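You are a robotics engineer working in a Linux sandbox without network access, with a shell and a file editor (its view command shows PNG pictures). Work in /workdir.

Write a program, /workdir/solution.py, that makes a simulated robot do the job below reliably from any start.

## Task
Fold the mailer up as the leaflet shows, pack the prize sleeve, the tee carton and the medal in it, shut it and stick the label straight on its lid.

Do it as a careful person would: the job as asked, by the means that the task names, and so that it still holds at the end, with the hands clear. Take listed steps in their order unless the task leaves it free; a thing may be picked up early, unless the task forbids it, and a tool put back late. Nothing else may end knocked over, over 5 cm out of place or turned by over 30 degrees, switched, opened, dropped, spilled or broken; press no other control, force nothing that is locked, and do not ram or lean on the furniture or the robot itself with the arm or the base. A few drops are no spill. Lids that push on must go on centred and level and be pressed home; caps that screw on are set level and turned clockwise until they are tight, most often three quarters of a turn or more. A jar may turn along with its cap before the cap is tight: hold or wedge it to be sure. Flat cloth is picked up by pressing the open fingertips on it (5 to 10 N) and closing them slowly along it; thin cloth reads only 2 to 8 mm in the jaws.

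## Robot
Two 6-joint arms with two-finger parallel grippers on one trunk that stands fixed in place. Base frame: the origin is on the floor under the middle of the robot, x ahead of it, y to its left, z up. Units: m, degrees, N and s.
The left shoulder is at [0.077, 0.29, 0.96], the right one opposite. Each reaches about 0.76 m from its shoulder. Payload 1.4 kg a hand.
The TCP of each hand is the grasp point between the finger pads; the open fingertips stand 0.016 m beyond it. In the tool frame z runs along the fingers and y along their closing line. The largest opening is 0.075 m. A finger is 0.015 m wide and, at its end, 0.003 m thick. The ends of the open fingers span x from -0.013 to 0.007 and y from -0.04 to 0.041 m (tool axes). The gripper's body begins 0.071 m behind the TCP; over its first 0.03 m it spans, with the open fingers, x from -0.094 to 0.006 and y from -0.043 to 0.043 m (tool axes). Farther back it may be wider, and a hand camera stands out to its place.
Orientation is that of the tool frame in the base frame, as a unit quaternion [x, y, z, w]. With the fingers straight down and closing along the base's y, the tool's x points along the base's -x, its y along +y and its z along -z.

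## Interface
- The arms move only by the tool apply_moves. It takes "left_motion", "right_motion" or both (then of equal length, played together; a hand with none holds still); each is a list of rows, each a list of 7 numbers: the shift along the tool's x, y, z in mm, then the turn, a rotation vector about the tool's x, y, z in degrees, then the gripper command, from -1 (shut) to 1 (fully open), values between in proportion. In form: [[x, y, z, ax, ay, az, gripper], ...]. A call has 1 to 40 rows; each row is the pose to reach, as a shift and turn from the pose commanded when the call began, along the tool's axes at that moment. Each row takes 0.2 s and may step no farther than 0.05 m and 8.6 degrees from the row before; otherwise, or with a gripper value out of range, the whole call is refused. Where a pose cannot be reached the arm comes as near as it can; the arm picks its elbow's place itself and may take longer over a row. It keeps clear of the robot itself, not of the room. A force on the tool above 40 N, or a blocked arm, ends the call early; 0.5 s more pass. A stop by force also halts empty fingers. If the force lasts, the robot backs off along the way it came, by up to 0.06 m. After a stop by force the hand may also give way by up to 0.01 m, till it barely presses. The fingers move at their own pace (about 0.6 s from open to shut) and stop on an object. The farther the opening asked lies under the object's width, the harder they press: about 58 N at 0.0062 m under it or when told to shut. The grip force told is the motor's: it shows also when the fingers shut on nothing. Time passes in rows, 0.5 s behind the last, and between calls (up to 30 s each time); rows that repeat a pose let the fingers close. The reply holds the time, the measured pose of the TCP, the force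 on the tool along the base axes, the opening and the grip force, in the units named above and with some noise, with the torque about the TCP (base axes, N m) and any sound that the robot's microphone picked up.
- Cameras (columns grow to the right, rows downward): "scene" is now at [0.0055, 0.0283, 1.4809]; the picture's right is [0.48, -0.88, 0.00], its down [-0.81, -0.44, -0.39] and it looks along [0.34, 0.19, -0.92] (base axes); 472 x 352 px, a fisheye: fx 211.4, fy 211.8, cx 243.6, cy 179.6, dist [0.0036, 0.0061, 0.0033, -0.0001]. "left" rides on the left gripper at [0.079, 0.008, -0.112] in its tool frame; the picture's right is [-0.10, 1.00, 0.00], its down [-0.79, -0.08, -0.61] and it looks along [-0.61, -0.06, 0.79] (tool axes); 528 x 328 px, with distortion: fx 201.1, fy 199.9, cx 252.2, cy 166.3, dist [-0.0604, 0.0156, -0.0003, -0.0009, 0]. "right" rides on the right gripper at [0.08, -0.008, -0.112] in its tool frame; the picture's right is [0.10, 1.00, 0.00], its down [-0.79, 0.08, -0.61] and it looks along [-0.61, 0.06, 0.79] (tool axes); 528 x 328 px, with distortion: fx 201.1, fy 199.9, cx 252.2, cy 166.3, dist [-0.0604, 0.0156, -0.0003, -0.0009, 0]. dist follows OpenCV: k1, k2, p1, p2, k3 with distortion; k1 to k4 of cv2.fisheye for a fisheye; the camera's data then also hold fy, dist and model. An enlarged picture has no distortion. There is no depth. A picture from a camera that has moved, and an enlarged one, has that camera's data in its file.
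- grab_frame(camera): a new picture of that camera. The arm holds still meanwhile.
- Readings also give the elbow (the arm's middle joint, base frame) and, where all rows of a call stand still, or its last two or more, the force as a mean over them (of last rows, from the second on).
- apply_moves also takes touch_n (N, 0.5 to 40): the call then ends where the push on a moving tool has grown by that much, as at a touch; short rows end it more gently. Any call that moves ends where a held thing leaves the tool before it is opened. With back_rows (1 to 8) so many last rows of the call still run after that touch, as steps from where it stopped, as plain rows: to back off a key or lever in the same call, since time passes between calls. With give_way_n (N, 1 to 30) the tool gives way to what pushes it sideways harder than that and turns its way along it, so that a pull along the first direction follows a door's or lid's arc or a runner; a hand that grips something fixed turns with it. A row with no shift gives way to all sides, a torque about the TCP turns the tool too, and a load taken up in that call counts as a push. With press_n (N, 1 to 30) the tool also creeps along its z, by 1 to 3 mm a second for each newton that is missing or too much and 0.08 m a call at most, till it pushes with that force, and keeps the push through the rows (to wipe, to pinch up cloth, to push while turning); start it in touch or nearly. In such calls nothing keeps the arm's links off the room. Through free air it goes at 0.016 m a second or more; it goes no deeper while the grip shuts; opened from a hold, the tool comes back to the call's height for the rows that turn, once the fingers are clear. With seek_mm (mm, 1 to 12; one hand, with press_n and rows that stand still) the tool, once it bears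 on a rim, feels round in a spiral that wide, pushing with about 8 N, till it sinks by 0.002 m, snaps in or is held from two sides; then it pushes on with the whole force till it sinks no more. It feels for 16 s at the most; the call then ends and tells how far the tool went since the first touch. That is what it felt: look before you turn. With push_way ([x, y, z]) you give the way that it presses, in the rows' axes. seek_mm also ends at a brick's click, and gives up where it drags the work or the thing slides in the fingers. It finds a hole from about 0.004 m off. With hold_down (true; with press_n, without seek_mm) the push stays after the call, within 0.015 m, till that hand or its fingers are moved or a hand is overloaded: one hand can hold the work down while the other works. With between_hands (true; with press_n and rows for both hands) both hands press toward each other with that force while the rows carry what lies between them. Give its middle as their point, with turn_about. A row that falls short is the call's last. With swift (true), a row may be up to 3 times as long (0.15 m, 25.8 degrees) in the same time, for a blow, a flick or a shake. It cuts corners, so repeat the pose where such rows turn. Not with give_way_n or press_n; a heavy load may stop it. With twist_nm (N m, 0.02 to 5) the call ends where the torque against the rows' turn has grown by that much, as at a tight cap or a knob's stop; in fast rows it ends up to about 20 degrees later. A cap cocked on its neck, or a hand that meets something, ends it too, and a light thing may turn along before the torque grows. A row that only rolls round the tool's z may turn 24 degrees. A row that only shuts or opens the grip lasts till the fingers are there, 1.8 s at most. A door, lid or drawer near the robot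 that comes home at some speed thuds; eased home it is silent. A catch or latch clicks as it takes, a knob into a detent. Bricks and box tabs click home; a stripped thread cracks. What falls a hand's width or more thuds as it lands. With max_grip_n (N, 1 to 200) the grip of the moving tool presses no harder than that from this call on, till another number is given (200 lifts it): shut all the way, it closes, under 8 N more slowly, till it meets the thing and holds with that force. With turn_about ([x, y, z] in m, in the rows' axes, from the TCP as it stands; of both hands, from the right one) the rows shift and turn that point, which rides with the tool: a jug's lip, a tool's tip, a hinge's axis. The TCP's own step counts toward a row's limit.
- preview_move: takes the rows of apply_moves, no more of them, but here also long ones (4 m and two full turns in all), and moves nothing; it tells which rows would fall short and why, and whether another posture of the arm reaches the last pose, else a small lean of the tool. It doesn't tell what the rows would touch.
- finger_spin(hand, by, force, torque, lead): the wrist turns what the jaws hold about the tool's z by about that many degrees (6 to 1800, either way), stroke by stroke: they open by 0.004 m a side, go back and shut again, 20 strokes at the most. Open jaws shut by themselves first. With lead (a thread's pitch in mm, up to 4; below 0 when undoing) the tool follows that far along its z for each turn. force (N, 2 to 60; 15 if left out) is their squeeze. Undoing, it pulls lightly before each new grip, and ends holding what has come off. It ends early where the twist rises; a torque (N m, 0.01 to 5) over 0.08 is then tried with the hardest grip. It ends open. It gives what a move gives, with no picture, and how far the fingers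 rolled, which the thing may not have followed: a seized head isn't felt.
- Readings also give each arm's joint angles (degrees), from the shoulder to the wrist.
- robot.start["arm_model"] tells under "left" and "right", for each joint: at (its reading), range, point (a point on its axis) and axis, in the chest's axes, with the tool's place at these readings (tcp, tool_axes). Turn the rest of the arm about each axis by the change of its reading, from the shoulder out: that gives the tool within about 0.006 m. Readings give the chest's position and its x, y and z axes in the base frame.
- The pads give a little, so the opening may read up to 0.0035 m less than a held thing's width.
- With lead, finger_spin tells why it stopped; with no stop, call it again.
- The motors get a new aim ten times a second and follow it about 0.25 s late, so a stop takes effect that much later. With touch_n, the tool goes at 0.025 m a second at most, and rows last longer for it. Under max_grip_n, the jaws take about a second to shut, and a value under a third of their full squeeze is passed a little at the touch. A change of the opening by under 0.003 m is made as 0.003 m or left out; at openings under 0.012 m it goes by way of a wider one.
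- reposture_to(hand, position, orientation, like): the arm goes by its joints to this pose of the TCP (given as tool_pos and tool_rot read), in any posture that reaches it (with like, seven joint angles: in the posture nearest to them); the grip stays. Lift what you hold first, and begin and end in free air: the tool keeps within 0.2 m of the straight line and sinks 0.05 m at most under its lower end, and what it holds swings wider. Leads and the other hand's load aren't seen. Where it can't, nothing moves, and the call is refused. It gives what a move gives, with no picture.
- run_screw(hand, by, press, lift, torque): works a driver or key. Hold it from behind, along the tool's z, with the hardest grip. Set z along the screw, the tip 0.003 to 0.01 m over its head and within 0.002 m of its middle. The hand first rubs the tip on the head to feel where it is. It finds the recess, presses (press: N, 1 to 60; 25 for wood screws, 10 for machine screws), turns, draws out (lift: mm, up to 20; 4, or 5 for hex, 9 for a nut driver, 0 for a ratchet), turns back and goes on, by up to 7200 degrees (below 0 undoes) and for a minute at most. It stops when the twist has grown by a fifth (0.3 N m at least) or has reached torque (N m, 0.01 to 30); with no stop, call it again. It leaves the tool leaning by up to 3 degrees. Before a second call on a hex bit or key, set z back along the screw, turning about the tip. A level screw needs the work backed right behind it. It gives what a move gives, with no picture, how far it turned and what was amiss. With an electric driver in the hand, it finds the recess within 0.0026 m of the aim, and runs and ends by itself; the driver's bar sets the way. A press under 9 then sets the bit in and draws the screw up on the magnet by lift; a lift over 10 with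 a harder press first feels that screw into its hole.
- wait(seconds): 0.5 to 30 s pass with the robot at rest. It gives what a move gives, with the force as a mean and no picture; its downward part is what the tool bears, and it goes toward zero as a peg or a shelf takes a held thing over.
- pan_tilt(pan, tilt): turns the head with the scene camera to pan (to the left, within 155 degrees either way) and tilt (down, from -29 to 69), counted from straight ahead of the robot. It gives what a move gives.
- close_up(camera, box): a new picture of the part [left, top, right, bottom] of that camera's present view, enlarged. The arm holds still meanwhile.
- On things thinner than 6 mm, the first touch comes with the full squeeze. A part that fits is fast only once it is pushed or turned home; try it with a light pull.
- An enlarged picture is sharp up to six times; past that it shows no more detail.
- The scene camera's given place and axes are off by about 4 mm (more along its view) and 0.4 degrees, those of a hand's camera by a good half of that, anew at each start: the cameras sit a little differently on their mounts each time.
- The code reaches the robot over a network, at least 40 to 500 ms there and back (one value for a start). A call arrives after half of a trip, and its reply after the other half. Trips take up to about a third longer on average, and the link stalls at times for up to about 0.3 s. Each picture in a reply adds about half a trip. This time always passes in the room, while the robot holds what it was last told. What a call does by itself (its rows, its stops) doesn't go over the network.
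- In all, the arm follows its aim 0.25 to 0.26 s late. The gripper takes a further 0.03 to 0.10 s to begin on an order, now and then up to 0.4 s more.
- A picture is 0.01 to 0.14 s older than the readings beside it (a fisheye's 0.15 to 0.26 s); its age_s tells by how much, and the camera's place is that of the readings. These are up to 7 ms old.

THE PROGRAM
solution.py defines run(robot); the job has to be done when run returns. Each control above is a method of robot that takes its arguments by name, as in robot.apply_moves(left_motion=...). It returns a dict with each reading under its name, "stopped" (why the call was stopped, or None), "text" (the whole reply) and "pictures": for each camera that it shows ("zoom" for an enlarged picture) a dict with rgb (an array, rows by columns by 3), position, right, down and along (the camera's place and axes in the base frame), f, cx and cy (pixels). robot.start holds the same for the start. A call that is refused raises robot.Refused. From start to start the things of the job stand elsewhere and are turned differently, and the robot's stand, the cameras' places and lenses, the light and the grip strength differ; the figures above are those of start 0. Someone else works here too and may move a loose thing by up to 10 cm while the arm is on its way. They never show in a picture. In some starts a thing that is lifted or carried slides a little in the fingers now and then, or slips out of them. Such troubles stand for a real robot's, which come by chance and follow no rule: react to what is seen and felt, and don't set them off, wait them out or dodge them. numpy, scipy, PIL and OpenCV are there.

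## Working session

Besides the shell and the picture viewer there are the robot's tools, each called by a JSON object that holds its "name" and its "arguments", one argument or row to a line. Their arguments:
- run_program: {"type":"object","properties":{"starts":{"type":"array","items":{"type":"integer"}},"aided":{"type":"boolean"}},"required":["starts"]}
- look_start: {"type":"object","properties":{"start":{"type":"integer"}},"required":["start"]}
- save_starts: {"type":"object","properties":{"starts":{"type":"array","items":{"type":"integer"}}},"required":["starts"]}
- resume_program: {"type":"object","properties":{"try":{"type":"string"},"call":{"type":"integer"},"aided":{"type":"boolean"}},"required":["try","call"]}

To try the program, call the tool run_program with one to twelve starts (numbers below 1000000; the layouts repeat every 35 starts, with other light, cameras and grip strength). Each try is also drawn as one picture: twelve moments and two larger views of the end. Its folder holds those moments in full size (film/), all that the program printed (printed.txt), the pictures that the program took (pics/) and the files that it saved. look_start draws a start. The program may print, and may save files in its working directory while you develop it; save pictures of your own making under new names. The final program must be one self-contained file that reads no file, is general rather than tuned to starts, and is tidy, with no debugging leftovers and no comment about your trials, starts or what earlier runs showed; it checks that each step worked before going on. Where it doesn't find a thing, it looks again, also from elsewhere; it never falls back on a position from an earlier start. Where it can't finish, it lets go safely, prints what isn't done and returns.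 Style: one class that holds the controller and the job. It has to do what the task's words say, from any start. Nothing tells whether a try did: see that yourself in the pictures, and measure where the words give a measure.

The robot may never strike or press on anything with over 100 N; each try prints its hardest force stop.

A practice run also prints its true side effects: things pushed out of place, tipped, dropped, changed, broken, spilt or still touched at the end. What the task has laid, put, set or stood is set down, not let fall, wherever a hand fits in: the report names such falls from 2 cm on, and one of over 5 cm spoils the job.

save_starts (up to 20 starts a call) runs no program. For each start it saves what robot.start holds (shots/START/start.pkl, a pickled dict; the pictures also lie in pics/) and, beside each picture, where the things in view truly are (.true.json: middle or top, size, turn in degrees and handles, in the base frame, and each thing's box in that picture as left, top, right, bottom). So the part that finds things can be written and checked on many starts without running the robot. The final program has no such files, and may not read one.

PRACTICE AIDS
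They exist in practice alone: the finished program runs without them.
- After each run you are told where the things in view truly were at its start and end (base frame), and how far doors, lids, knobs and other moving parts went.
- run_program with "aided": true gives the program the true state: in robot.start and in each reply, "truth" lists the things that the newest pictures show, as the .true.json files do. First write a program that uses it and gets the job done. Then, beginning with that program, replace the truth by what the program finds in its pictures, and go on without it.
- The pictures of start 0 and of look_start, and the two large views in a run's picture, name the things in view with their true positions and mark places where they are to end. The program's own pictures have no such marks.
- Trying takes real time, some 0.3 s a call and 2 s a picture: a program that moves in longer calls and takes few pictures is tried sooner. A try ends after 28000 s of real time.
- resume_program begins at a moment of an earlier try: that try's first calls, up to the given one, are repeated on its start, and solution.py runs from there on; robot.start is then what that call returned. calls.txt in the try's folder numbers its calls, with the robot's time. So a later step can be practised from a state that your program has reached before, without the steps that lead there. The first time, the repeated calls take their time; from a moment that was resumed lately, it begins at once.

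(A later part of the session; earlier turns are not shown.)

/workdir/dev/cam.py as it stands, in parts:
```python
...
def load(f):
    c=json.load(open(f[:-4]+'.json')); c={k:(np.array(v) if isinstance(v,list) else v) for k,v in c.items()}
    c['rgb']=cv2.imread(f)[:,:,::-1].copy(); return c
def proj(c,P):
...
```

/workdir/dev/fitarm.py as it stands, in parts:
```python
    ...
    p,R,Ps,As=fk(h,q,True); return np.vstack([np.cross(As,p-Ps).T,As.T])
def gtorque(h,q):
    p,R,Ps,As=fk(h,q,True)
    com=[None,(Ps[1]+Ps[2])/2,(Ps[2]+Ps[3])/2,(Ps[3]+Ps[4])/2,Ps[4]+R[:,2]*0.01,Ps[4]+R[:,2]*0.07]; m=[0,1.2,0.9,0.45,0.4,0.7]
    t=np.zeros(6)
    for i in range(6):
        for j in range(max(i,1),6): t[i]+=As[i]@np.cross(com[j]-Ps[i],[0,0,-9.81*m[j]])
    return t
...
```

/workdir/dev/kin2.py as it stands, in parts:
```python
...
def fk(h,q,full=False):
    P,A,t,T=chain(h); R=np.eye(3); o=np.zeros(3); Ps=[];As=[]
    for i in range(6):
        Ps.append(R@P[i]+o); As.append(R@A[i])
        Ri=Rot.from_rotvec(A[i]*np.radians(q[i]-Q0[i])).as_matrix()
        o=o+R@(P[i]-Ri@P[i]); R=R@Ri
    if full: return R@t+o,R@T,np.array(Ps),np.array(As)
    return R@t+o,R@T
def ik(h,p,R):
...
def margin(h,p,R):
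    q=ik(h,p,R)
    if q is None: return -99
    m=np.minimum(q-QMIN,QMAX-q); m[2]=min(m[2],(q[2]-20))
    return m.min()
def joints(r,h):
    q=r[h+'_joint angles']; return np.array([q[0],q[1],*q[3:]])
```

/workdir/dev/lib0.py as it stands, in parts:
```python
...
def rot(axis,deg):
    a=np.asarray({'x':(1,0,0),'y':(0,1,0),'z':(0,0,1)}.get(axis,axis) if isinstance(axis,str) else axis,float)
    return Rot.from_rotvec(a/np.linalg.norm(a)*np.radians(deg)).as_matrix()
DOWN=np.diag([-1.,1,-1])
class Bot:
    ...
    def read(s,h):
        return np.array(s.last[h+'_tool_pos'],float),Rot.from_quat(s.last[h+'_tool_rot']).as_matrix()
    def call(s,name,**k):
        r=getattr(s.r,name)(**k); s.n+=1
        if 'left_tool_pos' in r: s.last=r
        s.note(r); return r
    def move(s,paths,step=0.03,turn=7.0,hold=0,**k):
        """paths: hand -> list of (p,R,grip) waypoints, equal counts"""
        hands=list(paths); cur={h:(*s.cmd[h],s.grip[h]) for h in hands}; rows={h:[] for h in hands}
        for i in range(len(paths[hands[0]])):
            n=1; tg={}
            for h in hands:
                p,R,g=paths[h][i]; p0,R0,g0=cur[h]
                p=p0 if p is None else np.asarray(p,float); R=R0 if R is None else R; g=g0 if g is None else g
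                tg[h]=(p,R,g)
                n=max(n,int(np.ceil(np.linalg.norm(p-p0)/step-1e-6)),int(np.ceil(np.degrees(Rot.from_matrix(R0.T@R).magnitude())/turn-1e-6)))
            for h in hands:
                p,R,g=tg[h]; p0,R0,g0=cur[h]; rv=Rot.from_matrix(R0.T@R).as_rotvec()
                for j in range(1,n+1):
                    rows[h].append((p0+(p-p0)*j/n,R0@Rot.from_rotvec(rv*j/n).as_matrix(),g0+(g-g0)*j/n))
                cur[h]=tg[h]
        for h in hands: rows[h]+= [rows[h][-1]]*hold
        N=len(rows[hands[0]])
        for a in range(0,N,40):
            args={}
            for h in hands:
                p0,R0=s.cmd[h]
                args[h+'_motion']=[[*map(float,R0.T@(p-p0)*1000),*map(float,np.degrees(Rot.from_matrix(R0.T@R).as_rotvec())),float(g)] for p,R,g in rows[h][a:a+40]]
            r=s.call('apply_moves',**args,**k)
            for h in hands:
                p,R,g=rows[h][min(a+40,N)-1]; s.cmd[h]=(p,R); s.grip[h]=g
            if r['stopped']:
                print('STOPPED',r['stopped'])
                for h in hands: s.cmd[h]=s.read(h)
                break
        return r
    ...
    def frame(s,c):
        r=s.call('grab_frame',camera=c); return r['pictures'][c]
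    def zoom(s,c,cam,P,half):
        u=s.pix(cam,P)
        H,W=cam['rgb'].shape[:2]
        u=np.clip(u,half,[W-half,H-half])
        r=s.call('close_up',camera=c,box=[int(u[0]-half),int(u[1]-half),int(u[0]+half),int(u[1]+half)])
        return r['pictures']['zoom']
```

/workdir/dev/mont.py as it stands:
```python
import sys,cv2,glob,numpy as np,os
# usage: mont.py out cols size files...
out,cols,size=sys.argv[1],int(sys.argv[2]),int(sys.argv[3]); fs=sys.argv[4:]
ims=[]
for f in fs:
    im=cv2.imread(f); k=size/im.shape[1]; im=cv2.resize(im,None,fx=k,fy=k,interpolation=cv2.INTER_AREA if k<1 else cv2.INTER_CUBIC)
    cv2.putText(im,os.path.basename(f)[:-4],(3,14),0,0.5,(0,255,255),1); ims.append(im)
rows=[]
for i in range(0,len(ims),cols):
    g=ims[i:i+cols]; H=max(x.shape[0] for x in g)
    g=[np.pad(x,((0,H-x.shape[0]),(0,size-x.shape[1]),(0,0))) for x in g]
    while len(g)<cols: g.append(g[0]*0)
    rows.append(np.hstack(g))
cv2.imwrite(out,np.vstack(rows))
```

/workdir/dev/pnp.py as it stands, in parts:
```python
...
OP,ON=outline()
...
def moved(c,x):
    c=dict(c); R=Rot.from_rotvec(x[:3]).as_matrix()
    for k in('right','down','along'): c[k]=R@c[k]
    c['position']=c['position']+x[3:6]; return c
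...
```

```bash
cd /workdir; cat > dev/fitarm2.py <<'E'
import sys; sys.path.insert(0,'dev')
from fitarm import *
def basis(h,q,names):
    p,R,Ps,As=fk(h,q,True); J=np.vstack([np.cross(As,p-Ps).T,As.T]); cols=[];pri=[]
    if 'off' in names:
        cols+=list(J.T); pri+=[np.radians(2)]*6
    if 'sag' in names:
        t=gtorque(h,q)
        for i,sg in zip((1,2,3,4),(.001,.002,.02,.02)): cols.append(J[:,i]*t[i]); pri.append(sg)
    if 'play' in names:
        t=gtorque(h,q)
        for i in (3,4): cols.append(J[:,i]*np.tanh(t[i]/0.05)); pri.append(0.005)
    if 'base' in names:
        for a in np.eye(3): cols.append(np.r_[a,0,0,0]); pri.append(.003)
        for a in np.eye(3)[:2]: cols.append(np.r_[np.cross(a,p-Ps[1]),a]); pri.append(.005)
    if 'len' in names:
        for i in (1,2): d=Ps[i+1]-Ps[i]; cols.append(np.r_[d/np.linalg.norm(d),0,0,0]); pri.append(.002)
    if 'gain' in names:
        for i in range(6): cols.append(J[:,i]*np.radians(q[i]-[30,40,80,50,80,0][i])); pri.append(.01)
    if 'cam' in names:
        cp=p+R@[.08,0,-.112]
        for a in R.T: cols.append(np.r_[a,0,0,0]); pri.append(.003)
        for a in R.T: cols.append(np.r_[np.cross(a,p-cp),a]); pri.append(.005)
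    return np.array(cols).T,np.array(pri)
def data(s):
    out,T=pickle.load(open(f'dev/pnp{s}.pkl','rb')); m=T['mailer']; R=rot('z',m['yaw']); O=np.array([*m['centre'][:2],0.7427]); P=OP@R.T+O
    D={'left':[],'right':[]}
    for h,c,r,cmd,x,ok,q,n in out:
        if h=='scene' or ok.sum()<100: continue
        p=np.array(r[h+'_tool_pos']); dR=Rot.from_rotvec(x[:3]).as_matrix(); pt=c['position']+x[3:]+dR@(p-c['position'])
        f=lambda y:((proj(moved(c,np.r_[y[3:],y[:3]+p-c['position']-Rot.from_rotvec(y[3:]).as_matrix()@(p-c['position'])]),P[ok])-q[ok])*n[ok]).sum(1)
        y=np.r_[pt-p,x[:3]]; f0=f(y); J=np.array([(f(y+e*1e-5)-f0)/1e-5 for e in np.eye(6)]).T
        C=np.linalg.inv(J.T@J)*0.5**2+np.diag([.0003]*3+[.001]*3)**2
        D[h].append((joints(r,h),y,C))
    return D
def fit(h,D,names):
    A=0;b=0
    for q,y,C in D:
        B,pri=basis(h,q,names); W=np.linalg.inv(C); A=A+B.T@W@B; b=b+B.T@W@y
    return np.linalg.solve(A+np.diag(pri**-2.),b)
if __name__=='__main__':
  DD={s:data(s) for s in (12,14,18)}
  for names in (['off','cam'],['off','cam','sag'],['off','cam','sag','base'],['off','cam','sag','base','len'],['off','cam','sag','base','play'],['off','cam','sag','base','gain'],['off','cam','sag','base','gain','play','len']):
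    E=[]
    for s in DD:
      for h,D in DD[s].items():
        if len(D)<8: continue
        for i,(q,y,C) in enumerate(D):
            w=fit(h,D[:i]+D[i+1:],names); E.append(y-basis(h,q,names)[0]@w)
        if len(names)==4: w=fit(h,D,names); print('   ',s,h,np.degrees(w[:6]),(w[6:]*1000).round(1))
    E=np.array(E); print(names,'LOO mm',E[:,:3].std(0)*1000,'deg',np.degrees(E[:,3:].std(0)))
E
python3 dev/fitarm2.py
```

```text
['off', 'cam'] LOO mm [1.83 2.73 1.92] deg [0.29 0.32 0.36]
['off', 'cam', 'sag'] LOO mm [1.62 2.61 1.54] deg [0.32 0.31 0.36]
    12 left [ 0.65  0.62 -0.45 -1.23  0.71  1.09] [-0.1  2.4  0.4 10.7 -1.7  3.3 -2.1 -6.2 -6.6 -3.3  0.1  0.4  2.4 -3.9 -0.4]
    12 right [-1.28 -0.76 -0.15  0.12 -2.69 -1.19] [  1.3   2.4  11.6  20.3  -3.    1.3  -3.8  -1.4 -20.   -0.5  -0.6   1.7  -1.5  -1.8  -0.2]
    14 left [ 0.8  -3.92  3.55 -4.2   0.79  2.47] [  4.2  -2.   22.7  42.7  -7.5   2.   -4.2 -20.9 -21.2  -2.6  -2.3   4.4   1.8  -3.7  -0.1]
    14 right [-0.71 -0.18  0.12  1.14 -2.74  1.82] [  1.5   1.6  14.9  21.6   5.4  -2.5  -2.5  -1.6 -26.8  -3.9   0.6   3.2  -0.9  -0.    0.5]
    18 right [-0.59 -0.9   0.39 -0.53 -1.27  3.08] [  1.5   1.8  10.3  22.   -1.7  -1.   -3.7  -1.  -23.3  -2.6  -0.8   4.6  -2.1  -3.1   1.4]
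['off', 'cam', 'sag', 'base'] LOO mm [1.17 2.54 1.21] deg [0.25 0.24 0.34]
['off', 'cam', 'sag', 'base', 'len'] LOO mm [1.15 2.48 1.16] deg [0.21 0.19 0.34]
['off', 'cam', 'sag', 'base', 'play'] LOO mm [1.13 2.47 1.21] deg [0.26 0.25 0.34]
['off', 'cam', 'sag', 'base', 'gain'] LOO mm [1.09 2.53 1.02] deg [0.22 0.19 0.37]
['off', 'cam', 'sag', 'base', 'gain', 'play', 'len'] LOO mm [1.06 2.46 1.06] deg [0.21 0.21 0.37]
```

```bash
cd /workdir; cat > dev/fitarm3.py <<'E'
import sys; sys.path.insert(0,'dev')
from fitarm2 import *
import fitarm2
def dirs(s):
    out,T=pickle.load(open(f'dev/pnp{s}.pkl','rb')); res={}
    for H in('left','right'):
        prev=(np.array([0.22,0.45 if H=='left' else -.45,0.98]),DOWN); st=np.zeros(6); qo=ik(H,*prev)
        for h,c,r,cmd,x,ok,q,n in out:
            if h!=H: continue
            p=np.array(r[h+'_tool_pos']); R=Rot.from_quat(r[h+'_tool_rot']).as_matrix(); rv=Rot.from_matrix(prev[1].T@R).as_rotvec()
            for u in np.linspace(0,1,21)[1:]:
                qq=ik(H,prev[0]+(p-prev[0])*u,prev[1]@Rot.from_rotvec(rv*u).as_matrix())
                if qq is None: continue
                st=np.clip(st+(qq-qo)/0.3,-1,1); qo=qq
            res[tuple(joints(r,h))]=st.copy(); prev=(p,R)
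    return res
DIR={}
for s in (12,14,18): DIR.update(dirs(s))
b0=basis
def basis2(h,q,names):
    B,pri=b0(h,q,names); p,R,Ps,As=fk(h,q,True); J=np.vstack([np.cross(As,p-Ps).T,As.T]); cols=list(B.T); pri=list(pri)
    if 'dir' in names:
        for i in range(6): cols.append(J[:,i]*DIR[tuple(q)][i]); pri.append(0.005)
    if 'blank' in names:
        for a in np.eye(3): cols.append(np.r_[a,0,0,0]); pri.append(.0006)
        a=np.array([0,0,1]); cols.append(np.r_[np.cross(a,p-[.39,0.03,0]),a]); pri.append(.006)
    return np.array(cols).T,np.array(pri)
fitarm2.basis=basis2
if __name__=='__main__':
  DD={s:data(s) for s in (12,14,18)}
  for names in (['off','cam','dir','blank'],['off','cam','sag','dir','blank'],['off','cam','sag','dir','blank','play'],['off','cam','sag','dir','blank','base'],['off','cam','sag','dir','blank','gain'],['off','cam','sag','base','gain','play','len','dir','blank']):
    E=[]
    for s in DD:
      for h,D in DD[s].items():
        if len(D)<8: continue
        for i,(q,y,C) in enumerate(D):
            w=fit(h,D[:i]+D[i+1:],names); E.append(y-basis2(h,q,names)[0]@w)
        if len(names)==5: w=fit(h,D,names); print('   ',s,h,'off',np.degrees(w[:6]),'sag',(w[6:10]*1000).round(1),'cam',(w[10:16]*1000).round(1),'dir',np.degrees(w[16:22]),(w[22:]*1000).round(1))
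    E=np.array(E); print(names,'LOO mm',E[:,:3].std(0)*1000,'deg',np.degrees(E[:,3:].std(0)))
E
python3 dev/fitarm3.py
```

```text
['off', 'cam', 'dir', 'blank'] LOO mm [1.68 2.73 1.68] deg [0.23 0.28 0.36]
    12 left off [ 0.47 -0.01 -0.4  -1.22  0.65  1.09] sag [0.1 2.7 0.4 7.5] cam [-3.5  0.3  0.9  2.8 -4.2 -0.5] dir [-0.13 -0.01  0.02  0.01  0.02 -0.05] [-2.1  1.8 -1.2 -3.2]
    12 right off [-0.89 -0.98 -1.37 -0.11 -2.1  -1.3 ] sag [ 1.1  6.5  8.7 14.8] cam [-0.1 -0.4  1.3  0.3 -5.  -0.3] dir [-0.05  0.06  0.07 -0.02  0.02  0.06] [-1.  -0.7 -1.1 -7.6]
    14 left off [ 1.17 -6.11  4.52 -4.74  0.47  2.31] sag [ 4.7 -1.7 12.3 21.7] cam [-1.7 -1.7  3.5  1.9 -5.5 -0.3] dir [ 0.1  -0.02 -0.08 -0.07 -0.1  -0.01] [-2.8  2.  -2.3  9.9]
    14 right off [-1.34 -0.5  -0.62  0.86 -2.07  1.83] sag [ 1.   3.4 13.8  3.1] cam [-3.8  1.2  1.8  2.5 -2.3  0.2] dir [-0.12 -0.03 -0.   -0.   -0.03  0.05] [ 0.8  0.4 -0.4 11.7]
    18 right off [-0.51 -1.54 -0.55 -0.92 -0.6   2.96] sag [ 1.4  5.9  6.9 13.6] cam [-2.2 -0.7  4.2 -0.5 -6.9  1.3] dir [-0.06  0.03  0.03 -0.04  0.05  0.06] [-1.  -1.  -0.9 -2.1]
['off', 'cam', 'sag', 'dir', 'blank'] LOO mm [1.57 2.66 1.53] deg [0.26 0.27 0.36]
['off', 'cam', 'sag', 'dir', 'blank', 'play'] LOO mm [1.49 2.51 1.47] deg [0.31 0.25 0.36]
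['off', 'cam', 'sag', 'dir', 'blank', 'base'] LOO mm [1.25 2.45 1.23] deg [0.26 0.24 0.34]
['off', 'cam', 'sag', 'dir', 'blank', 'gain'] LOO mm [1.42 2.7  1.6 ] deg [0.27 0.26 0.36]
['off', 'cam', 'sag', 'base', 'gain', 'play', 'len', 'dir', 'blank'] LOO mm [1.02 2.47 1.04] deg [0.25 0.2  0.34]
```

```bash
cd /workdir; cat > dev/fitarm4.py <<'E'
import sys; sys.path.insert(0,'dev')
from fitarm3 import *
names=['off','cam','sag','dir','blank','base']
for s in (12,14):
  for h,D in data(s).items():
    if len(D)<8 or (s,h)==(12,'left'): continue
    w=fit(h,D,names); print(s,h)
    for q,y,C in D:
        e=y-basis2(h,q,names)[0]@w; p,R=fk(h,q); a=np.arctan2(p[1]-(.3 if h=='left' else -.3),p[0]-.06); Rz=rot('z',np.degrees(a))
        print(q.round(0),DIR[tuple(q)].round(0),'res',Rz.T@e[:3]*1000,np.degrees(Rz.T@e[3:]),'sd',np.sqrt(np.diag(C))[:3]*1000)
E
python3 dev/fitarm4.py
```

```text
12 right
[17. 55. 67. 74. 66. 17.] [-1. -1.  1. -1. -1.  1.] res [0.97 1.1  0.66] [-0.09  0.1   0.04] sd [0.35 0.33 0.42]
[46. 52. 56. 70. 90.  8.] [ 1.  1. -1. -0.  1. -1.] res [ 0.24  1.16 -0.01] [-0.19  0.12 -0.06] sd [0.38 0.53 0.36]
[33. 48. 68. 64. 68. -4.] [-1. -1.  1. -1. -1. -1.] res [-0.09 -0.62  0.23] [ 0.01 -0.03 -0.1 ] sd [0.34 0.35 0.38]
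[31. 65. 50. 74. 55.  3.] [-1.  1. -1.  1. -1.  1.] res [-0.01  0.19 -0.2 ] [ 0.01 -0.13  0.05] sd [0.32 0.32 0.35]
[41. 47. 70. 59. 80. 17.] [ 1. -1.  1. -1.  1.  1.] res [-0.2  -0.12 -0.37] [0.02 0.06 0.02] sd [0.35 0.37 0.34]
[37. 68. 37. 81. 80. 70.] [-1.  1. -1.  1. -1.  1.] res [ 0.02 -0.38 -0.11] [-0.02 -0.14 -0.02] sd [0.36 0.43 0.32]
[ 26.  37.  87.  59.  71. -47.] [-1. -1.  1. -1. -1. -1.] res [ 0.2  -0.12  0.23] [0.03 0.1  0.03] sd [0.34 0.34 0.4 ]
[ 32.  41.  68.  52.  85. -64.] [ 1.  1. -1. -1.  1. -1.] res [ 0.17  0.26 -0.16] [-0.09 -0.09 -0.08] sd [0.41 0.35 0.35]
[34. 28. 99. 38. 66. 45.] [ 1. -1.  1. -1. -1.  1.] res [-0.28  0.05  0.04] [ 0.01 -0.03 -0.06] sd [0.34 0.42 0.38]
[ 29.  48.  76.  69.  58. -29.] [-1.  1. -1.  1.  1. -1.] res [-0.63 -0.57  0.04] [ 0.07 -0.09  0.05] sd [0.32 0.31 0.36]
[ 35.  37.  88.  47. 102.   0.] [ 1. -1.  1. -1.  1.  1.] res [-0.45  0.32  0.07] [ 0.02  0.08 -0.04] sd [0.34 0.32 0.39]
[44. 66. 32. 77. 91. 82.] [ 1.  1. -1.  1. -1.  1.] res [-1.57 -0.71  0.17] [ 0.08 -0.17  0.1 ] sd [0.36 0.44 0.33]
[ 39.  25. 103.  29.  96. -54.] [-1. -1.  1. -1. -1. -1.] res [0.58 0.32 0.16] [-0.02  0.02  0.03] sd [0.35 0.34 0.36]
14 left
[ 53.  23. 111.  32. 110. -40.] [ 1.  1. -1. -1.  1. -1.] res [ 2.39 -0.42  0.07] [0.   0.63 0.42] sd [0.34 0.42 0.47]
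[ 40.  46.  73.  38. 109. -61.] [-1.  1. -1.  1. -1. -1.] res [-0.25 -1.99  1.52] [ 0.47 -0.09 -0.36] sd [0.38 0.4  0.41]
[30. 35. 91. 54. 85. 31.] [-1. -1.  1. -1. -1.  1.] res [-0.1  -1.82  0.31] [-0.13  0.3   0.09] sd [0.34 0.38 0.36]
[ 20.  42.  71.  63.  77. -29.] [-1.  1. -1.  1. -1. -1.] res [-1.79  1.4   2.79] [ 0.18 -0.29 -0.06] sd [0.39 0.36 0.39]
[15. 35. 96. 35. 70. 24.] [-1. -1.  1. -1. -1.  1.] res [-0.78  1.52  0.96] [ 0.16 -0.41 -0.19] sd [0.34 0.36 0.42]
[ 22.  32.  87.  66.  83. -28.] [ 1. -1.  1.  1.  1. -1.] res [1.04 3.66 2.74] [0.27 0.35 0.66] sd [0.39 0.36 0.51]
[35. 45. 71. 48. 62. 30.] [ 1.  1. -1. -1. -1.  1.] res [-2.8   5.59 -0.73] [-0.72 -0.99 -0.07] sd [0.47 0.69 0.36]
[37. 33. 88. 47. 96.  8.] [ 1. -1.  1. -1.  1. -1.] res [ 0.25  1.6  -1.5 ] [-0.04  0.19  0.39] sd [0.39 0.43 0.33]
[45. 46. 67. 60. 96. 18.] [ 1.  1. -1.  1. -1.  1.] res [-1.75  0.87 -1.89] [-0.29  0.04  0.44] sd [0.38 0.46 0.34]
[ 22.  22. 113.  30.  86.  50.] [-1. -1.  1. -1. -1.  1.] res [ 0.81 -0.8   1.83] [ 0.06  0.33 -0.05] sd [0.37 0.4  0.44]
[ 27.  28. 102.  31.  96.  62.] [ 1.  1. -1.  1.  1.  1.] res [0.42 1.04 1.05] [0.17 0.22 0.33] sd [0.39 0.42 0.41]
[32. 40. 78. 55. 56. 41.] [ 1.  1. -1.  1. -1. -1.] res [-1.03  3.48  0.58] [-0.56 -0.28  0.4 ] sd [0.48 0.54 0.34]
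[32. 40. 90. 43. 65. 11.] [ 1. -1.  1. -1.  1. -1.] res [-1.16  2.78 -0.6 ] [-0.2  -0.1   0.39] sd [0.32 0.35 0.33]
[18. 56. 59. 62. 65. 50.] [-1.  1. -1.  1.  1.  1.] res [-4.12  1.16  2.4 ] [-0.02 -0.5   0.09] sd [0.38 0.38 0.33]
[19. 72. 27. 88. 73.  2.] [ 1.  1. -1.  1.  1. -1.] res [ 1.91 -7.37 -2.52] [-0.04 -0.19 -1.28] sd [0.36 0.35 0.44]
[19. 72. 28. 88. 74.  2.] [ 1.  1. -1.  1.  1.  0.] res [ 1.56 -6.81 -2.39] [-0.09 -0.13 -1.1 ] sd [0.36 0.35 0.44]
14 right
[41. 42. 74. 62. 90.  2.] [ 1.  1. -1.  1. -0. -0.] res [0.23 0.42 0.01] [-0.15  0.05 -0.06] sd [0.36 0.51 0.39]
[ 35.  62.  32.  78.  97. -15.] [-1.  1. -1.  1.  1. -1.] res [ 0.05 -0.5   0.  ] [0.14 0.17 0.08] sd [0.39 0.48 0.36]
[ 27.  43.  77.  63.  68. -12.] [-1. -1.  1. -1. -1.  1.] res [0.53 0.12 0.58] [-0.03  0.16 -0.06] sd [0.36 0.37 0.4 ]
[25. 60. 61. 72. 56. -4.] [-1.  1. -1.  1. -1.  1.] res [-0.17  0.08  0.42] [-0.04 -0.19  0.03] sd [0.34 0.33 0.35]
[34. 40. 84. 54. 80. 11.] [ 1. -1.  1. -1.  1.  1.] res [-0.26  0.45  0.03] [-0.16  0.12 -0.01] sd [0.37 0.4  0.35]
[32. 56. 59. 72. 80. 65.] [-1.  1. -1.  1. -1.  1.] res [-0.28 -0.69 -0.58] [-0.   -0.19 -0.02] sd [0.37 0.37 0.32]
[ 18.  34.  92.  60.  71. -55.] [-1. -1.  1.  1. -1. -1.] res [ 0.04 -0.25  0.13] [ 0.02 -0.1  -0.04] sd [0.35 0.32 0.36]
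[ 25.  35.  79.  49.  83. -71.] [ 1.  1. -1. -1.  1. -1.] res [ 1.19 -0.37 -0.23] [ 0.07  0.14 -0.08] sd [0.38 0.35 0.34]
[ 27.  24. 105.  40.  65.  36.] [-0. -1.  1. -1. -1.  1.] res [ 0.11  0.35 -0.34] [ 0.12 -0.04  0.05] sd [0.36 0.42 0.39]
[ 22.  45.  83.  70.  59. -38.] [-1.  1. -1.  1.  1. -1.] res [-0.43 -0.77 -0.02] [ 0.06 -0.02  0.05] sd [0.32 0.31 0.34]
[ 28.  32.  97.  42. 101.  -7.] [ 1. -1.  1. -1.  1.  1.] res [-0.49  1.2  -0.14] [-0.05  0.03  0.01] sd [0.33 0.33 0.35]
[39. 52. 59. 64. 90. 77.] [ 1.  1. -1.  1. -1.  1.] res [-1.53 -0.52  0.  ] [-0.09 -0.19  0.  ] sd [0.42 0.41 0.33]
[ 32.  19. 112.  26.  93. -62.] [-1. -1.  1. -1. -1. -1.] res [0.24 0.49 0.03] [ 0.01 -0.08 -0.01] sd [0.36 0.32 0.34]
[ 9. 63. 40. 76. 68. 13.] [-1.  1. -1.  1. -1.  1.] res [0.85 0.67 1.58] [-0.2   0.44  0.01] sd [0.44 0.36 0.74]
```

```bash
cd /workdir; cat > dev/mkcal.py <<'E'
import sys; sys.path.insert(0,'dev')
from fitarm2 import *
names=['off','sag','base','cam']
D=data(12); W={h:fit(h,D[h],names)[:15].tolist() for h in D}
src=open('dev/fitarm.py').read(); a=src.index('def gtorque'); b=src.index("if __name__")
s2=open('dev/fitarm2.py').read(); c=s2.index('def basis'); d=s2.index('def data')
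open('dev/cal12.py','w').write(src[a:b]+s2[c:d]+f'WCAL={W!r}\n')
E
python3 dev/mkcal.py; cat > dev/lib1.py <<'E'
np.set_printoptions(precision=1,suppress=True,linewidth=200)
LOG=open('log.txt','w')
def log(*a): print(*a,file=LOG,flush=True)
SHORT={'front wall':'F','back wall':'B','lid':'L','tuck flap':'T'}
for sd in('left','right'):
    for k,v in {'outer wall':'o','wall top':'t','inner wall':'i','front ear':'fe','back ear':'be','lid wing':'w'}.items(): SHORT[sd+' '+k]=sd[0].upper()+v
class Dev(Bot):
    def __init__(s,robot):
        super().__init__(robot); s.cam=None
        s.O=np.array([.384,.056,.74]); s.M=rot('z',-91); s.box()
    def box(s):
        m=s.truth.get('mailer')
        if m: s.O=np.array([*m['centre'][:2],.74]); s.M=rot('z',m['yaw'])
    def err(s,h,q): return basis(h,q,['off','sag','base'])[0]@np.array(WCAL[h])
    def toread(s,h,p,R):
        p2,R2=p,R
        for _ in range(2):
            q=ik(h,p2,R2)
            if q is None: raise Exception(f'no ik {h} {p}')
            e=s.err(h,q); p2=p-e[:3]; R2=Rot.from_rotvec(-e[3:]).as_matrix()@R
        if margin(h,p2,R2)<1: log('LIMIT',h,ik(h,p2,R2))
        return p2,R2
    def true(s,h):
        p,R=s.read(h); e=s.err(h,joints(s.last,h)); return p+e[:3],Rot.from_rotvec(e[3:]).as_matrix()@R
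    def W(s,v): return s.O+s.M@np.array(v,float)/1000
    def mv(s,paths,**k):
        """waypoints (point in mailer mm, R in mailer frame, opening mm, tool point mm)"""
        P={}
        for h,l in paths.items():
            P[h]=[]
            for v,R,w,tp in l:
                R=s.M@R; p=s.W(v)-R@np.array(tp)/1000
                P[h].append((*s.toread(h,p,R),None if w is None else w/37.5-1))
        r=s.move(P,**k)
        for line in r['text'].split('\n'):
            if line.split(':')[0] not in r and 'reach' in line or 'sound' in line or 'hear' in line or 'click' in line: log('   !',line)
        if r['stopped']: log('   stopped:',r['stopped'])
        return r
    def tip(s,h,tp):
        p,R=s.true(h); return s.M.T@(p+R@np.array(tp)/1000-s.O)*1000
    def rep(s,tag,h,tp):
        r=s.last; log(f'[{s.n}] {tag}',h,'tip',s.tip(h,tp),'F',s.M.T@np.array(r.get(h+'_mean force',r[h+'_ft_force'])),'w',round(r[h+'_width']*1000,1),'lag',s.M.T@(s.read(h)[0]-s.cmd[h][0])*1000)
    def see(s,tag,v=(0,0,0),half=40,cam='scene'):
        if cam=='scene':
            if s.cam is None: s.cam=s.frame('scene')
            c=s.zoom('scene',s.cam,s.W(v),half)
        else: c=s.frame(cam)
        T={t['name']:t for t in s.last.get('truth',[])}
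        cv2.imwrite(f'v_{s.n:03d}_{tag}.png',c['rgb'][:,:,::-1])
        m=T.get('mailer'); 
        log(f'[{s.n}] see {tag}',None if m is None else (s.M.T@(np.array(m['centre'])-s.O)*1000,m['yaw'],m['tilt']),' '.join(f"{SHORT[n[7:]]}={t['now']:.0f}" for n,t in T.items() if n[7:] in SHORT))
def tool(z,x):
    z=np.array(z,float); z/=np.linalg.norm(z); x=np.array(x,float); x-=z*(x@z); x/=np.linalg.norm(x); return np.c_[x,np.cross(z,x),z]
def sd(a): return np.sin(np.radians(a))
def cd(a): return np.cos(np.radians(a))
TIP=(0,0,16)
E
cat > dev/e4.py <<'E'
def run(robot):
    b=Dev(robot)
    b.call('pan_tilt',pan=0,tilt=60)
    RL=tool((0.3,0,-1),(0,-1,0))
    b.mv({'left':[((-20,0,120),RL,0,TIP),((-20,0,15),RL,0,TIP)]},hold=2)
    r=b.mv({'left':[((-20,0,-10),RL,0,TIP)]},touch_n=3); b.rep('touch','left',TIP)
    r=b.call('apply_moves',left_motion=[[0,0,0,0,0,0,-1]]*8,press_n=10,push_way=list(map(float,b.cmd['left'][1].T@[0,0,-1])),hold_down=True); b.rep('press','left',TIP); log(r['text'])
    for th in (55,30):
        R=tool((-sd(th),0,-cd(th)),(0,-1,0)); tp=(0,-40.5,16)
        b.mv({'right':[((215,20,60),R,75,tp),((215,20,8),R,75,tp)]},hold=2); b.rep('above','right',tp)
        for z in (4,2,0,-2,-4,-6):
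            b.mv({'right':[((215,20,z),R,75,tp)]},hold=3); b.rep(f'z{z}','right',tp)
        b.see('down',(200,0,0),25); b.see('down',cam='right')
        for x in (205,198,192,186,180):
            b.mv({'right':[((x,20,-5),R,75,tp)]},hold=3,step=0.003); b.rep(f'x{x}','right',tp); b.see(f'x{x}',(200,0,0),25)
        b.see('in',cam='right')
        b.mv({'right':[((180,20,25),R,75,tp)]},hold=3,step=0.003); b.rep(f'up','right',tp); b.see('up',(170,0,0),35); b.see('up',cam='right')
        b.mv({'right':[((225,20,25),R,75,tp)]},hold=3); b.see('out',(170,0,0),35)
E
cat > dev/mk <<'E'
#!/bin/bash
cd /workdir; cat dev/lib0.py dev/kin2.py dev/cal12.py dev/lib1.py dev/$1.py > solution.py
E
chmod +x dev/mk; dev/mk e4
```

```text
(no output)
```

{"name": "run_program", "arguments": {
  "starts": [12],
  "aided": true
}}

```text
start 12: the program ran to its end; ended at 69 s after 55 calls; force stops 0; side effects: pz box is still touched; picture: runs/008_start12/film.png
truly, at the start (base frame, m): mailer middle [0.384, 0.056, 0.741], turned -91.0 degrees; prize sleeve middle [0.609, 0.286, 0.761], turned -170.0 degrees; mailer inside top [0.388, 0.056, 0.743], turned -91.0 degrees; tee carton middle [0.455, 0.383, 0.749], turned 111.0 degrees; medal middle [0.355, -0.209, 0.749], turned -172.0 degrees; label middle [0.602, -0.17, 0.804], turned -97.0 degrees; mailer right front ear middle [0.307, -0.044, 0.741], turned to -0.0 degrees (shut 90.0, open 0.0); mailer right outer wall middle [0.383, -0.056, 0.741], turned to -0.0 degrees (shut 90.0, open 0.0); mailer right wall top middle [0.383, -0.088, 0.741], turned to -0.0 degrees (shut 90.0, open 0.0); mailer front wall middle [0.307, 0.057, 0.741], turned to 0.0 degrees (shut 90.0, open 0.0); mailer right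 inner wall middle [0.382, -0.119, 0.741], turned to -0.0 degrees (shut 90.0, open 0.0); mailer right back ear middle [0.459, -0.046, 0.741], turned to 0.0 degrees (shut 90.0, open 0.0); mailer left front ear middle [0.309, 0.158, 0.741], turned to -0.0 degrees (shut 90.0, open 0.0); mailer back wall middle [0.462, 0.055, 0.741], turned to -0.0 degrees (shut 90.0, open 0.0); mailer left outer wall middle [0.385, 0.168, 0.741], turned to -0.0 degrees (shut 90.0, open 0.0); mailer right lid wing middle [0.537, -0.038, 0.741], turned to 0.0 degrees (shut 90.0, open 0.0)
truly, at the end (base frame, m): mailer middle [0.386, 0.06, 0.741], turned -90.0 degrees; prize sleeve middle [0.609, 0.286, 0.761], turned -170.0 degrees; mailer inside top [0.39, 0.06, 0.743], turned -90.0 degrees; tee carton middle [0.455, 0.383, 0.749], turned 111.0 degrees; medal middle [0.355, -0.209, 0.749], turned -172.0 degrees; label middle [0.602, -0.17, 0.804], turned -97.0 degrees; mailer right inner wall middle [0.387, -0.115, 0.743], turned to 1.2 degrees (shut 90.0, open 0.0); mailer right wall top middle [0.387, -0.084, 0.742], turned to 1.0 degrees (shut 90.0, open 0.0); mailer back wall middle [0.464, 0.06, 0.742], turned to 0.0 degrees (shut 90.0, open 0.0); mailer front wall middle [0.309, 0.06, 0.742], turned to 0.0 degrees (shut 90.0, open 0.0); mailer left outer wall middle [0.386, 0.172, 0.742], turned to 0.0 degrees (shut 90.0, open 0.0); mailer right outer wall middle [0.387, -0.052, 0.742], turned to 0.2 degrees (shut 90.0, open 0.0); mailer left back ear middle [0.462, 0.161, 0.742], turned to 0.0 degrees (shut 90.0, open 0.0); mailer left front ear middle [0.31, 0.161, 0.742], turned to 0.0 degrees (shut 90.0, open 0.0); mailer left wall top middle [0.386, 0.204, 0.742], turned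 to -0.0 degrees (shut 90.0, open 0.0); mailer right back ear middle [0.463, -0.041, 0.742], turned to 0.0 degrees (shut 90.0, open 0.0)
truly, parts that move: mailer right front ear turns from 90 (shut) to 0 (open) degrees: -0 at the start, -0 to -0 on the way, 0 at the end; mailer right outer wall turns from 90 (shut) to 0 (open) degrees: -0 at the start, -0 to 0.2 on the way, 0.2 at the end; mailer right wall top turns from 90 (shut) to 0 (open) degrees: -0 at the start, -0 to 1 on the way, 1 at the end; mailer front wall turns from 90 (shut) to 0 (open) degrees: 0 at the start, 0 to 0 on the way, 0 at the end; mailer right inner wall turns from 90 (shut) to 0 (open) degrees: -0 at the start, -0 to 1.2 on the way, 1.2 at the end; mailer right back ear turns from 90 (shut) to 0 (open) degrees: 0 at the start, 0 to 0 on the way, 0 at the end; mailer left front ear turns from 90 (shut) to 0 (open) degrees: -0 at the start, -0 to -0 on the way, 0 at the end; mailer back wall turns from 90 (shut) to 0 (open) degrees: -0 at the start, -0 to -0 on the way, 0 at the end
STOPPED stopped in row 1 (left hand): the force on the tool changed by as much as was asked; the commanded pose now lies on the row's line, as far along as the tool got
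```

```bash
cd /workdir; d=$(ls -d runs/* | tail -1); ls $d | tr '\n' ' '; cat $d/log.txt
```

```text
calls.txt film film.png log.txt pics printed.txt solution.py v_013_down.png v_014_down.png v_016_x205.png v_018_x198.png v_020_x192.png v_022_x186.png v_024_x180.png v_025_in.png v_027_up.png v_028_up.png v_030_out.png v_038_down.png v_039_down.png v_041_x205.png v_043_x198.png v_045_x192.png v_047_x186.png v_049_x180.png v_050_in.png v_052_up.png v_053_up.png v_055_out.png    stopped: stopped in row 1 (left hand): the force on the tool changed by as much as was asked; the commanded pose now lies on the row's line, as far along as the tool got
[3] touch left tip [-21.2   1.9  -0.5] F [ 0.2 -0.3  0.3] w 0.0 lag [0. 0. 0.]
[4] press left tip [-20.3   1.7  -1.6] F [-2.1 -1.8  6.9] w 0.0 lag [ 0.7 -0.1 -1.1]
time_s: 10.5
left_tool_pos: [0.386, 0.0825, 0.7575]
left_tool_rot: [0.009, 0.988, -0.154, -0.009]
left_ft_force: [-1.4, 3.6, 9.3]
left_mean force: [-1.75, 2.16, 6.86]
left_still pressing with: 10
left_wrist_torque: [0.06, -0.02, -0.01]
left_width: 0.0
left_finger_force: 44.8
left_joint angles: [24.2, 44.7, 0.0, 98.2, 30.9, 73.4, 24.1]
left_elbow: [0.2471, 0.2158, 1.148]
right_tool_pos: [0.2664, -0.0583, 0.951]
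right_tool_rot: [-0.002, 1.0, -0.001, 0.001]
right_ft_force: [0.8, -0.1, -0.2]
right_mean force: [0.16, 0.19, 0.21]
right_wrist_torque: [0.02, -0.02, -0.03]
right_width: 0.075
right_finger_force: 0.0
right_joint angles: [44.1, 16.9, 0.0, 91.7, 71.4, 90.2, 43.9]
right_elbow: [0.129, -0.233, 1.2131]
left joints allow a turn about the tool's z of: [150.0, -90.0]
chest position: [-0.0001, 0.0, 0.9601]
chest axes: [[1.0, 0.0, 0.0001], [0.0, 1.0, 0.0], [-0.0001, 0.0, 1.0]]
head pan, tilt: [0.0, 60.1]
[5] above right tip [215.8  21.4  10.2] F [-0.1 -0.4  0.5] w 75.0 lag [0.5 1.4 2.1]
[6] z4 right tip [215.3  21.1   5.6] F [ 0.  -0.   0.6] w 75.0 lag [0.  1.1 1.5]
[7] z2 right tip [215.5  21.3   4. ] F [ 0.  -0.2  0.7] w 75.0 lag [0.2 1.2 1.9]
[8] z0 right tip [215.4  20.8   2. ] F [-0.3 -0.3  0.6] w 75.0 lag [0.1 0.9 1.9]
[9] z-2 right tip [215.4  21.    0.1] F [0.7 0.1 1.9] w 74.8 lag [0.1 1.1 2. ]
[10] z-4 right tip [215.3  21.   -0. ] F [ 0.7 -0.1  2.5] w 74.8 lag [0.1 1.  3.9]
[11] z-6 right tip [214.9  20.8  -0. ] F [ 1.5 -0.6  2.8] w 74.8 lag [-0.4  0.9  5.9]
[13] see down (array([0., 0., 1.]), -91.0, 0) Ri=-0 Rt=-0 B=0 F=0 Lo=0 Ro=0 Lbe=0 Lfe=0 Lt=-0 Rbe=0
[14] see down (array([0., 0., 1.]), -91.0, 0) Ri=-0 Rt=-0 B=0 F=0 Lo=0 Ro=0 Lbe=0 Lfe=0 Lt=-0 Rbe=0
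[15] x205 right tip [211.7  22.1   0.1] F [ 3.7 -0.1  3.3] w 74.8 lag [6.6 2.9 5. ]
[16] see x205 (array([0., 0., 1.]), -91.0, 0) Ri=-0 Rt=-0 B=0 F=0 Lo=0 Ro=0 Lbe=0 Lfe=0 Lt=-0 Rbe=0
[17] x198 right tip [207.2  24.1   0.2] F [5.  0.5 4.2] w 74.8 lag [8.9 5.1 5.1]
[18] see x198 (array([0., 0., 1.]), -91.0, 0) Ri=-0 Rt=-0 B=0 F=0 Lo=0 Ro=0 Lbe=0 Lfe=0 Lt=-0 Rbe=0
[19] x192 right tip [202.2  26.1   0.2] F [5.3 0.2 4.1] w 74.8 lag [9.8 6.8 5.1]
[20] see x192 (array([0., 0., 1.]), -91.0, 0) Ri=-0 Rt=-0 B=0 F=0 Lo=0 Ro=0 Lbe=0 Lfe=0 Rbe=0 Lt=-0
[21] x186 right tip [199.6  28.4   0.3] F [7.7 0.9 5.1] w 75.0 lag [13.1  8.9  5. ]
[22] see x186 (array([-1.,  1.,  1.]), -90.0, 0) Ri=0 Rt=0 B=0 F=0 Lo=0 Ro=0 Lbe=0 Lfe=0 Rbe=0 Lt=-0
[23] x180 right tip [195.9  29.7   0.4] F [7.9 0.3 5.5] w 75.0 lag [15.2 10.3  5.1]
[24] see x180 (array([-4. ,  1.9,  1. ]), -90.0, 0) Ri=0 Rt=0 B=0 F=0 Lo=0 Ro=0 Lbe=0 Lfe=0 Rbe=0 Lt=-0
[25] see in (array([-4. ,  1.9,  1. ]), -90.0, 0) Ri=0 Rt=0 B=0 F=0 Lo=0 Ro=0 Lbe=0 Lfe=0 Rbe=0 Lt=-0
[26] up right tip [183.   20.5  21.4] F [ 0.3  1.1 -0.6] w 75.0 lag [ 2.3  0.6 -3.7]
[27] see up (array([-4. ,  1.9,  1. ]), -90.0, 0) Ri=0 Rt=0 B=0 F=0 Lo=0 Ro=0 Lbe=0 Lfe=0 Rbe=0 Lt=-0
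[28] see up (array([-4. ,  1.9,  1. ]), -90.0, 0) Ri=0 Rt=0 B=0 F=0 Lo=0 Ro=0 Lbe=0 Lfe=0 Rbe=0 Lt=-0
[30] see out (array([-4. ,  1.9,  1. ]), -90.0, 0) Ri=0 B=0 F=0 Lo=0 Rt=0 Lbe=0 Lfe=0 Lt=-0 Ro=0 Rbe=0
[31] above right tip [214.2  21.2  11.1] F [0.2 0.1 0.6] w 75.0 lag [-0.7  1.1  3.2]
[32] z4 right tip [214.3  20.9   6.8] F [0.1 0.4 0.6] w 75.0 lag [-0.6  0.8  2.9]
[33] z2 right tip [214.4  21.3   4.9] F [ 0.2 -0.8  0.8] w 75.0 lag [-0.5  1.2  3. ]
[34] z0 right tip [214.6  20.7   2.3] F [ 0.4 -0.3  0.6] w 75.0 lag [-0.3  0.7  2.3]
[35] z-2 right tip [214.3  21.3   1.1] F [ 0.2 -0.   0.2] w 75.0 lag [-0.6  1.3  3.2]
[36] z-4 right tip [214.3  21.4   0.7] F [ 0.8 -0.5  2.7] w 75.0 lag [-0.6  1.4  4.8]
[37] z-6 right tip [214.2  21.3   0.6] F [1.1 0.1 2.7] w 75.0 lag [-0.7  1.4  6.8]
[38] see down (array([-4. ,  1.9,  1. ]), -90.0, 0) Ri=0 Rt=0 B=0 F=0 Lo=0 Ro=0 Lbe=0 Lfe=0 Rbe=0 Lt=-0
[39] see down (array([-4. ,  1.9,  1. ]), -90.0, 0) Ri=0 Rt=0 B=0 F=0 Lo=0 Ro=0 Lbe=0 Lfe=0 Rbe=0 Lt=-0
[40] x205 right tip [213.1  21.2   0.7] F [ 4.1 -1.5  5.5] w 75.0 lag [7.8 1.9 5.3]
[41] see x205 (array([-4. ,  1.9,  1. ]), -90.0, 0) Ri=0 Rt=0 B=0 F=0 Ro=0 Lo=0 Lbe=0 Lfe=0 Rbe=0 Lt=-0
[42] x198 right tip [212.5  21.2   0.9] F [5.2 0.4 5.4] w 75.0 lag [13.6  2.3  4.9]
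[43] see x198 (array([-4. ,  1.9,  1. ]), -90.0, 0) Ri=0 Rt=0 B=0 F=0 Ro=0 Lo=0 Lbe=0 Lfe=0 Rbe=0 Lt=-0
[44] x192 right tip [212.   21.2   0.7] F [ 6.4 -0.9  7.6] w 75.0 lag [18.6  2.6  4.3]
[45] see x192 (array([-4. ,  1.9,  1. ]), -90.0, 0) Ri=0 Rt=0 B=0 F=0 Ro=0 Lo=0 Lbe=0 Lfe=0 Rbe=0 Lt=-0
[46] x186 right tip [211.9  21.3   1. ] F [ 7.5 -0.3  7.4] w 75.0 lag [24.   2.8  4.1]
[47] see x186 (array([-4. ,  1.9,  1. ]), -90.0, 0) Ri=0 Rt=0 B=0 F=0 Ro=0 Lo=0 Lbe=0 Lfe=0 Rbe=0 Lt=-0
[48] x180 right tip [207.2  21.4   0.8] F [ 7.1 -1.2  6.5] w 75.0 lag [25.1  2.9  3.6]
[49] see x180 (array([-4. ,  1.9,  1. ]), -90.0, 0) Ri=0 Rt=0 Ro=-0 B=0 F=0 Lo=0 Rbe=0 Lbe=0 Lfe=0 Lt=-0
[50] see in (array([-4. ,  1.9,  1. ]), -90.0, 0) Ri=0 Rt=0 Ro=-0 B=0 F=0 Lo=0 Rbe=0 Lbe=0 Lfe=0 Lt=-0
[51] up right tip [184.7  18.4  20. ] F [ 0.4 -0.  -1.1] w 75.0 lag [ 4.2 -1.7 -5.4]
[52] see up (array([-4. ,  1.9,  1. ]), -90.0, 0) Ri=1 Rt=1 Ro=0 B=0 F=0 Lo=0 Rbe=0 Lbe=0 Lfe=0 Lt=-0
[53] see up (array([-4. ,  1.9,  1. ]), -90.0, 0) Ri=1 Rt=1 Ro=0 B=0 F=0 Lo=0 Rbe=0 Lbe=0 Lfe=0 Lt=-0
[55] see out (array([-4. ,  1.9,  1. ]), -90.0, 0) Ri=1 Rt=1 B=0 F=0 Lo=0 Ro=0 Lbe=0 Lfe=0 Lt=-0 Rbe=0
```

```bash
cd /workdir; d=$(ls -d runs/* | tail -1); python3 dev/mont.py t.png 3 500 $d/v_022* $d/v_025* $d/v_027* $d/v_049* $d/v_050* $d/v_052*
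```

```text
(no output)
```

View /workdir/t.png

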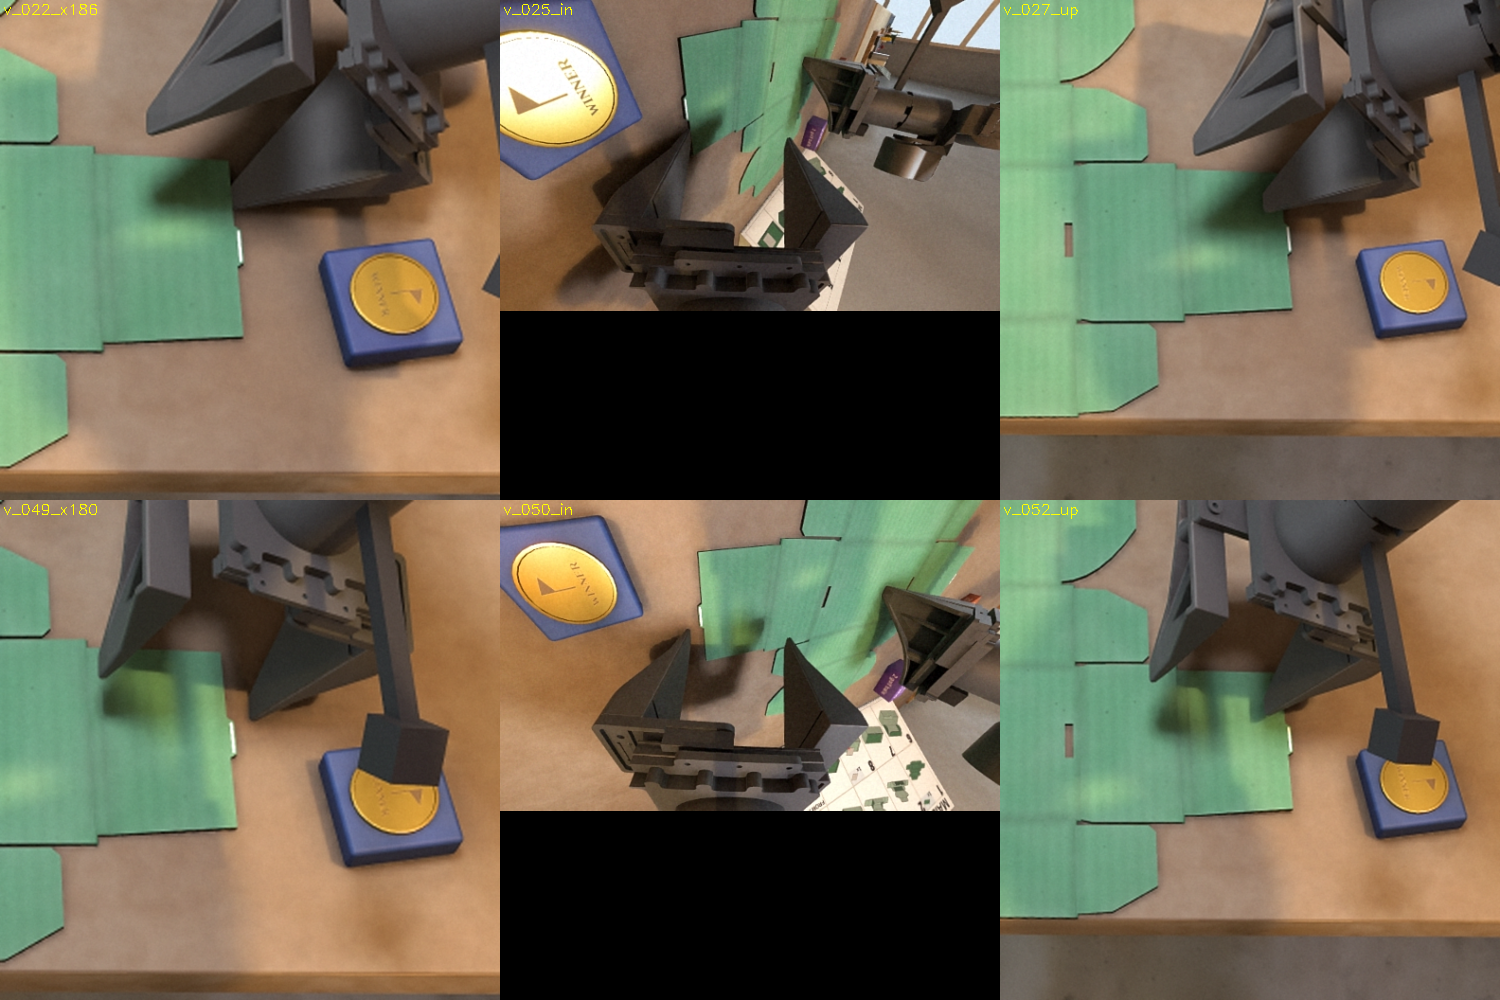

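```bash
cd /workdir; cat >> dev/lib1.py <<'E'
def holddown(b,h,v,R,f=20):
    b.mv({h:[((v[0],v[1],120),R,0,TIP),((v[0],v[1],12),R,0,TIP)]},hold=2)
    b.mv({h:[((v[0],v[1],0),R,0,TIP)]},hold=1,step=0.005)
    r=b.call('apply_moves',**{h+'_motion':[[0,0,0,0,0,0,-1]]*8},press_n=f,push_way=list(map(float,b.cmd[h][1].T@[0,0,-1])),hold_down=True); b.rep('press',h,TIP)
E
sed -i "s/print('STOPPED',r\['stopped'\])/pass/" dev/lib0.py
cat > dev/e5.py <<'E'
def run(robot):
    b=Dev(robot)
    b.call('pan_tilt',pan=0,tilt=60)
    holddown(b,'left',(-20,0),tool((0.3,0,-1),(0,-1,0)))
    for th in (10,):
        R=tool((-sd(th),0,-cd(th)),(0,-1,0)); tp=(0,-37.5,16)
        b.mv({'right':[((210,20,60),R,75,tp),((210,20,8),R,75,tp)]},hold=2); b.rep('above','right',tp)
        b.mv({'right':[((210,20,-2),R,75,tp)]},hold=3,step=0.004); b.rep(f'down','right',tp)
        for x in (200,194,188):
            b.mv({'right':[((x,20,-1),R,75,tp)]},hold=2,step=0.003); b.rep(f'x{x}','right',tp)
        b.see('in',(200,0,0),25)
        for z in (3,6,9,12,16,20):
            R=tool((-sd(th+z),0,-cd(th+z)),(0,-1,0))
            b.mv({'right':[((188-z*z/200,20,z),R,75,tp)]},hold=2,step=0.002); b.rep(f'z{z}','right',tp); b.see(f'z{z}',(200,0,0),25)
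        b.see('up',cam='right')
        b.mv({'right':[((225,20,20),R,75,tp)]},hold=3); b.see('out',(170,0,0),35)
E
dev/mk e5
```

```text
(no output)
```

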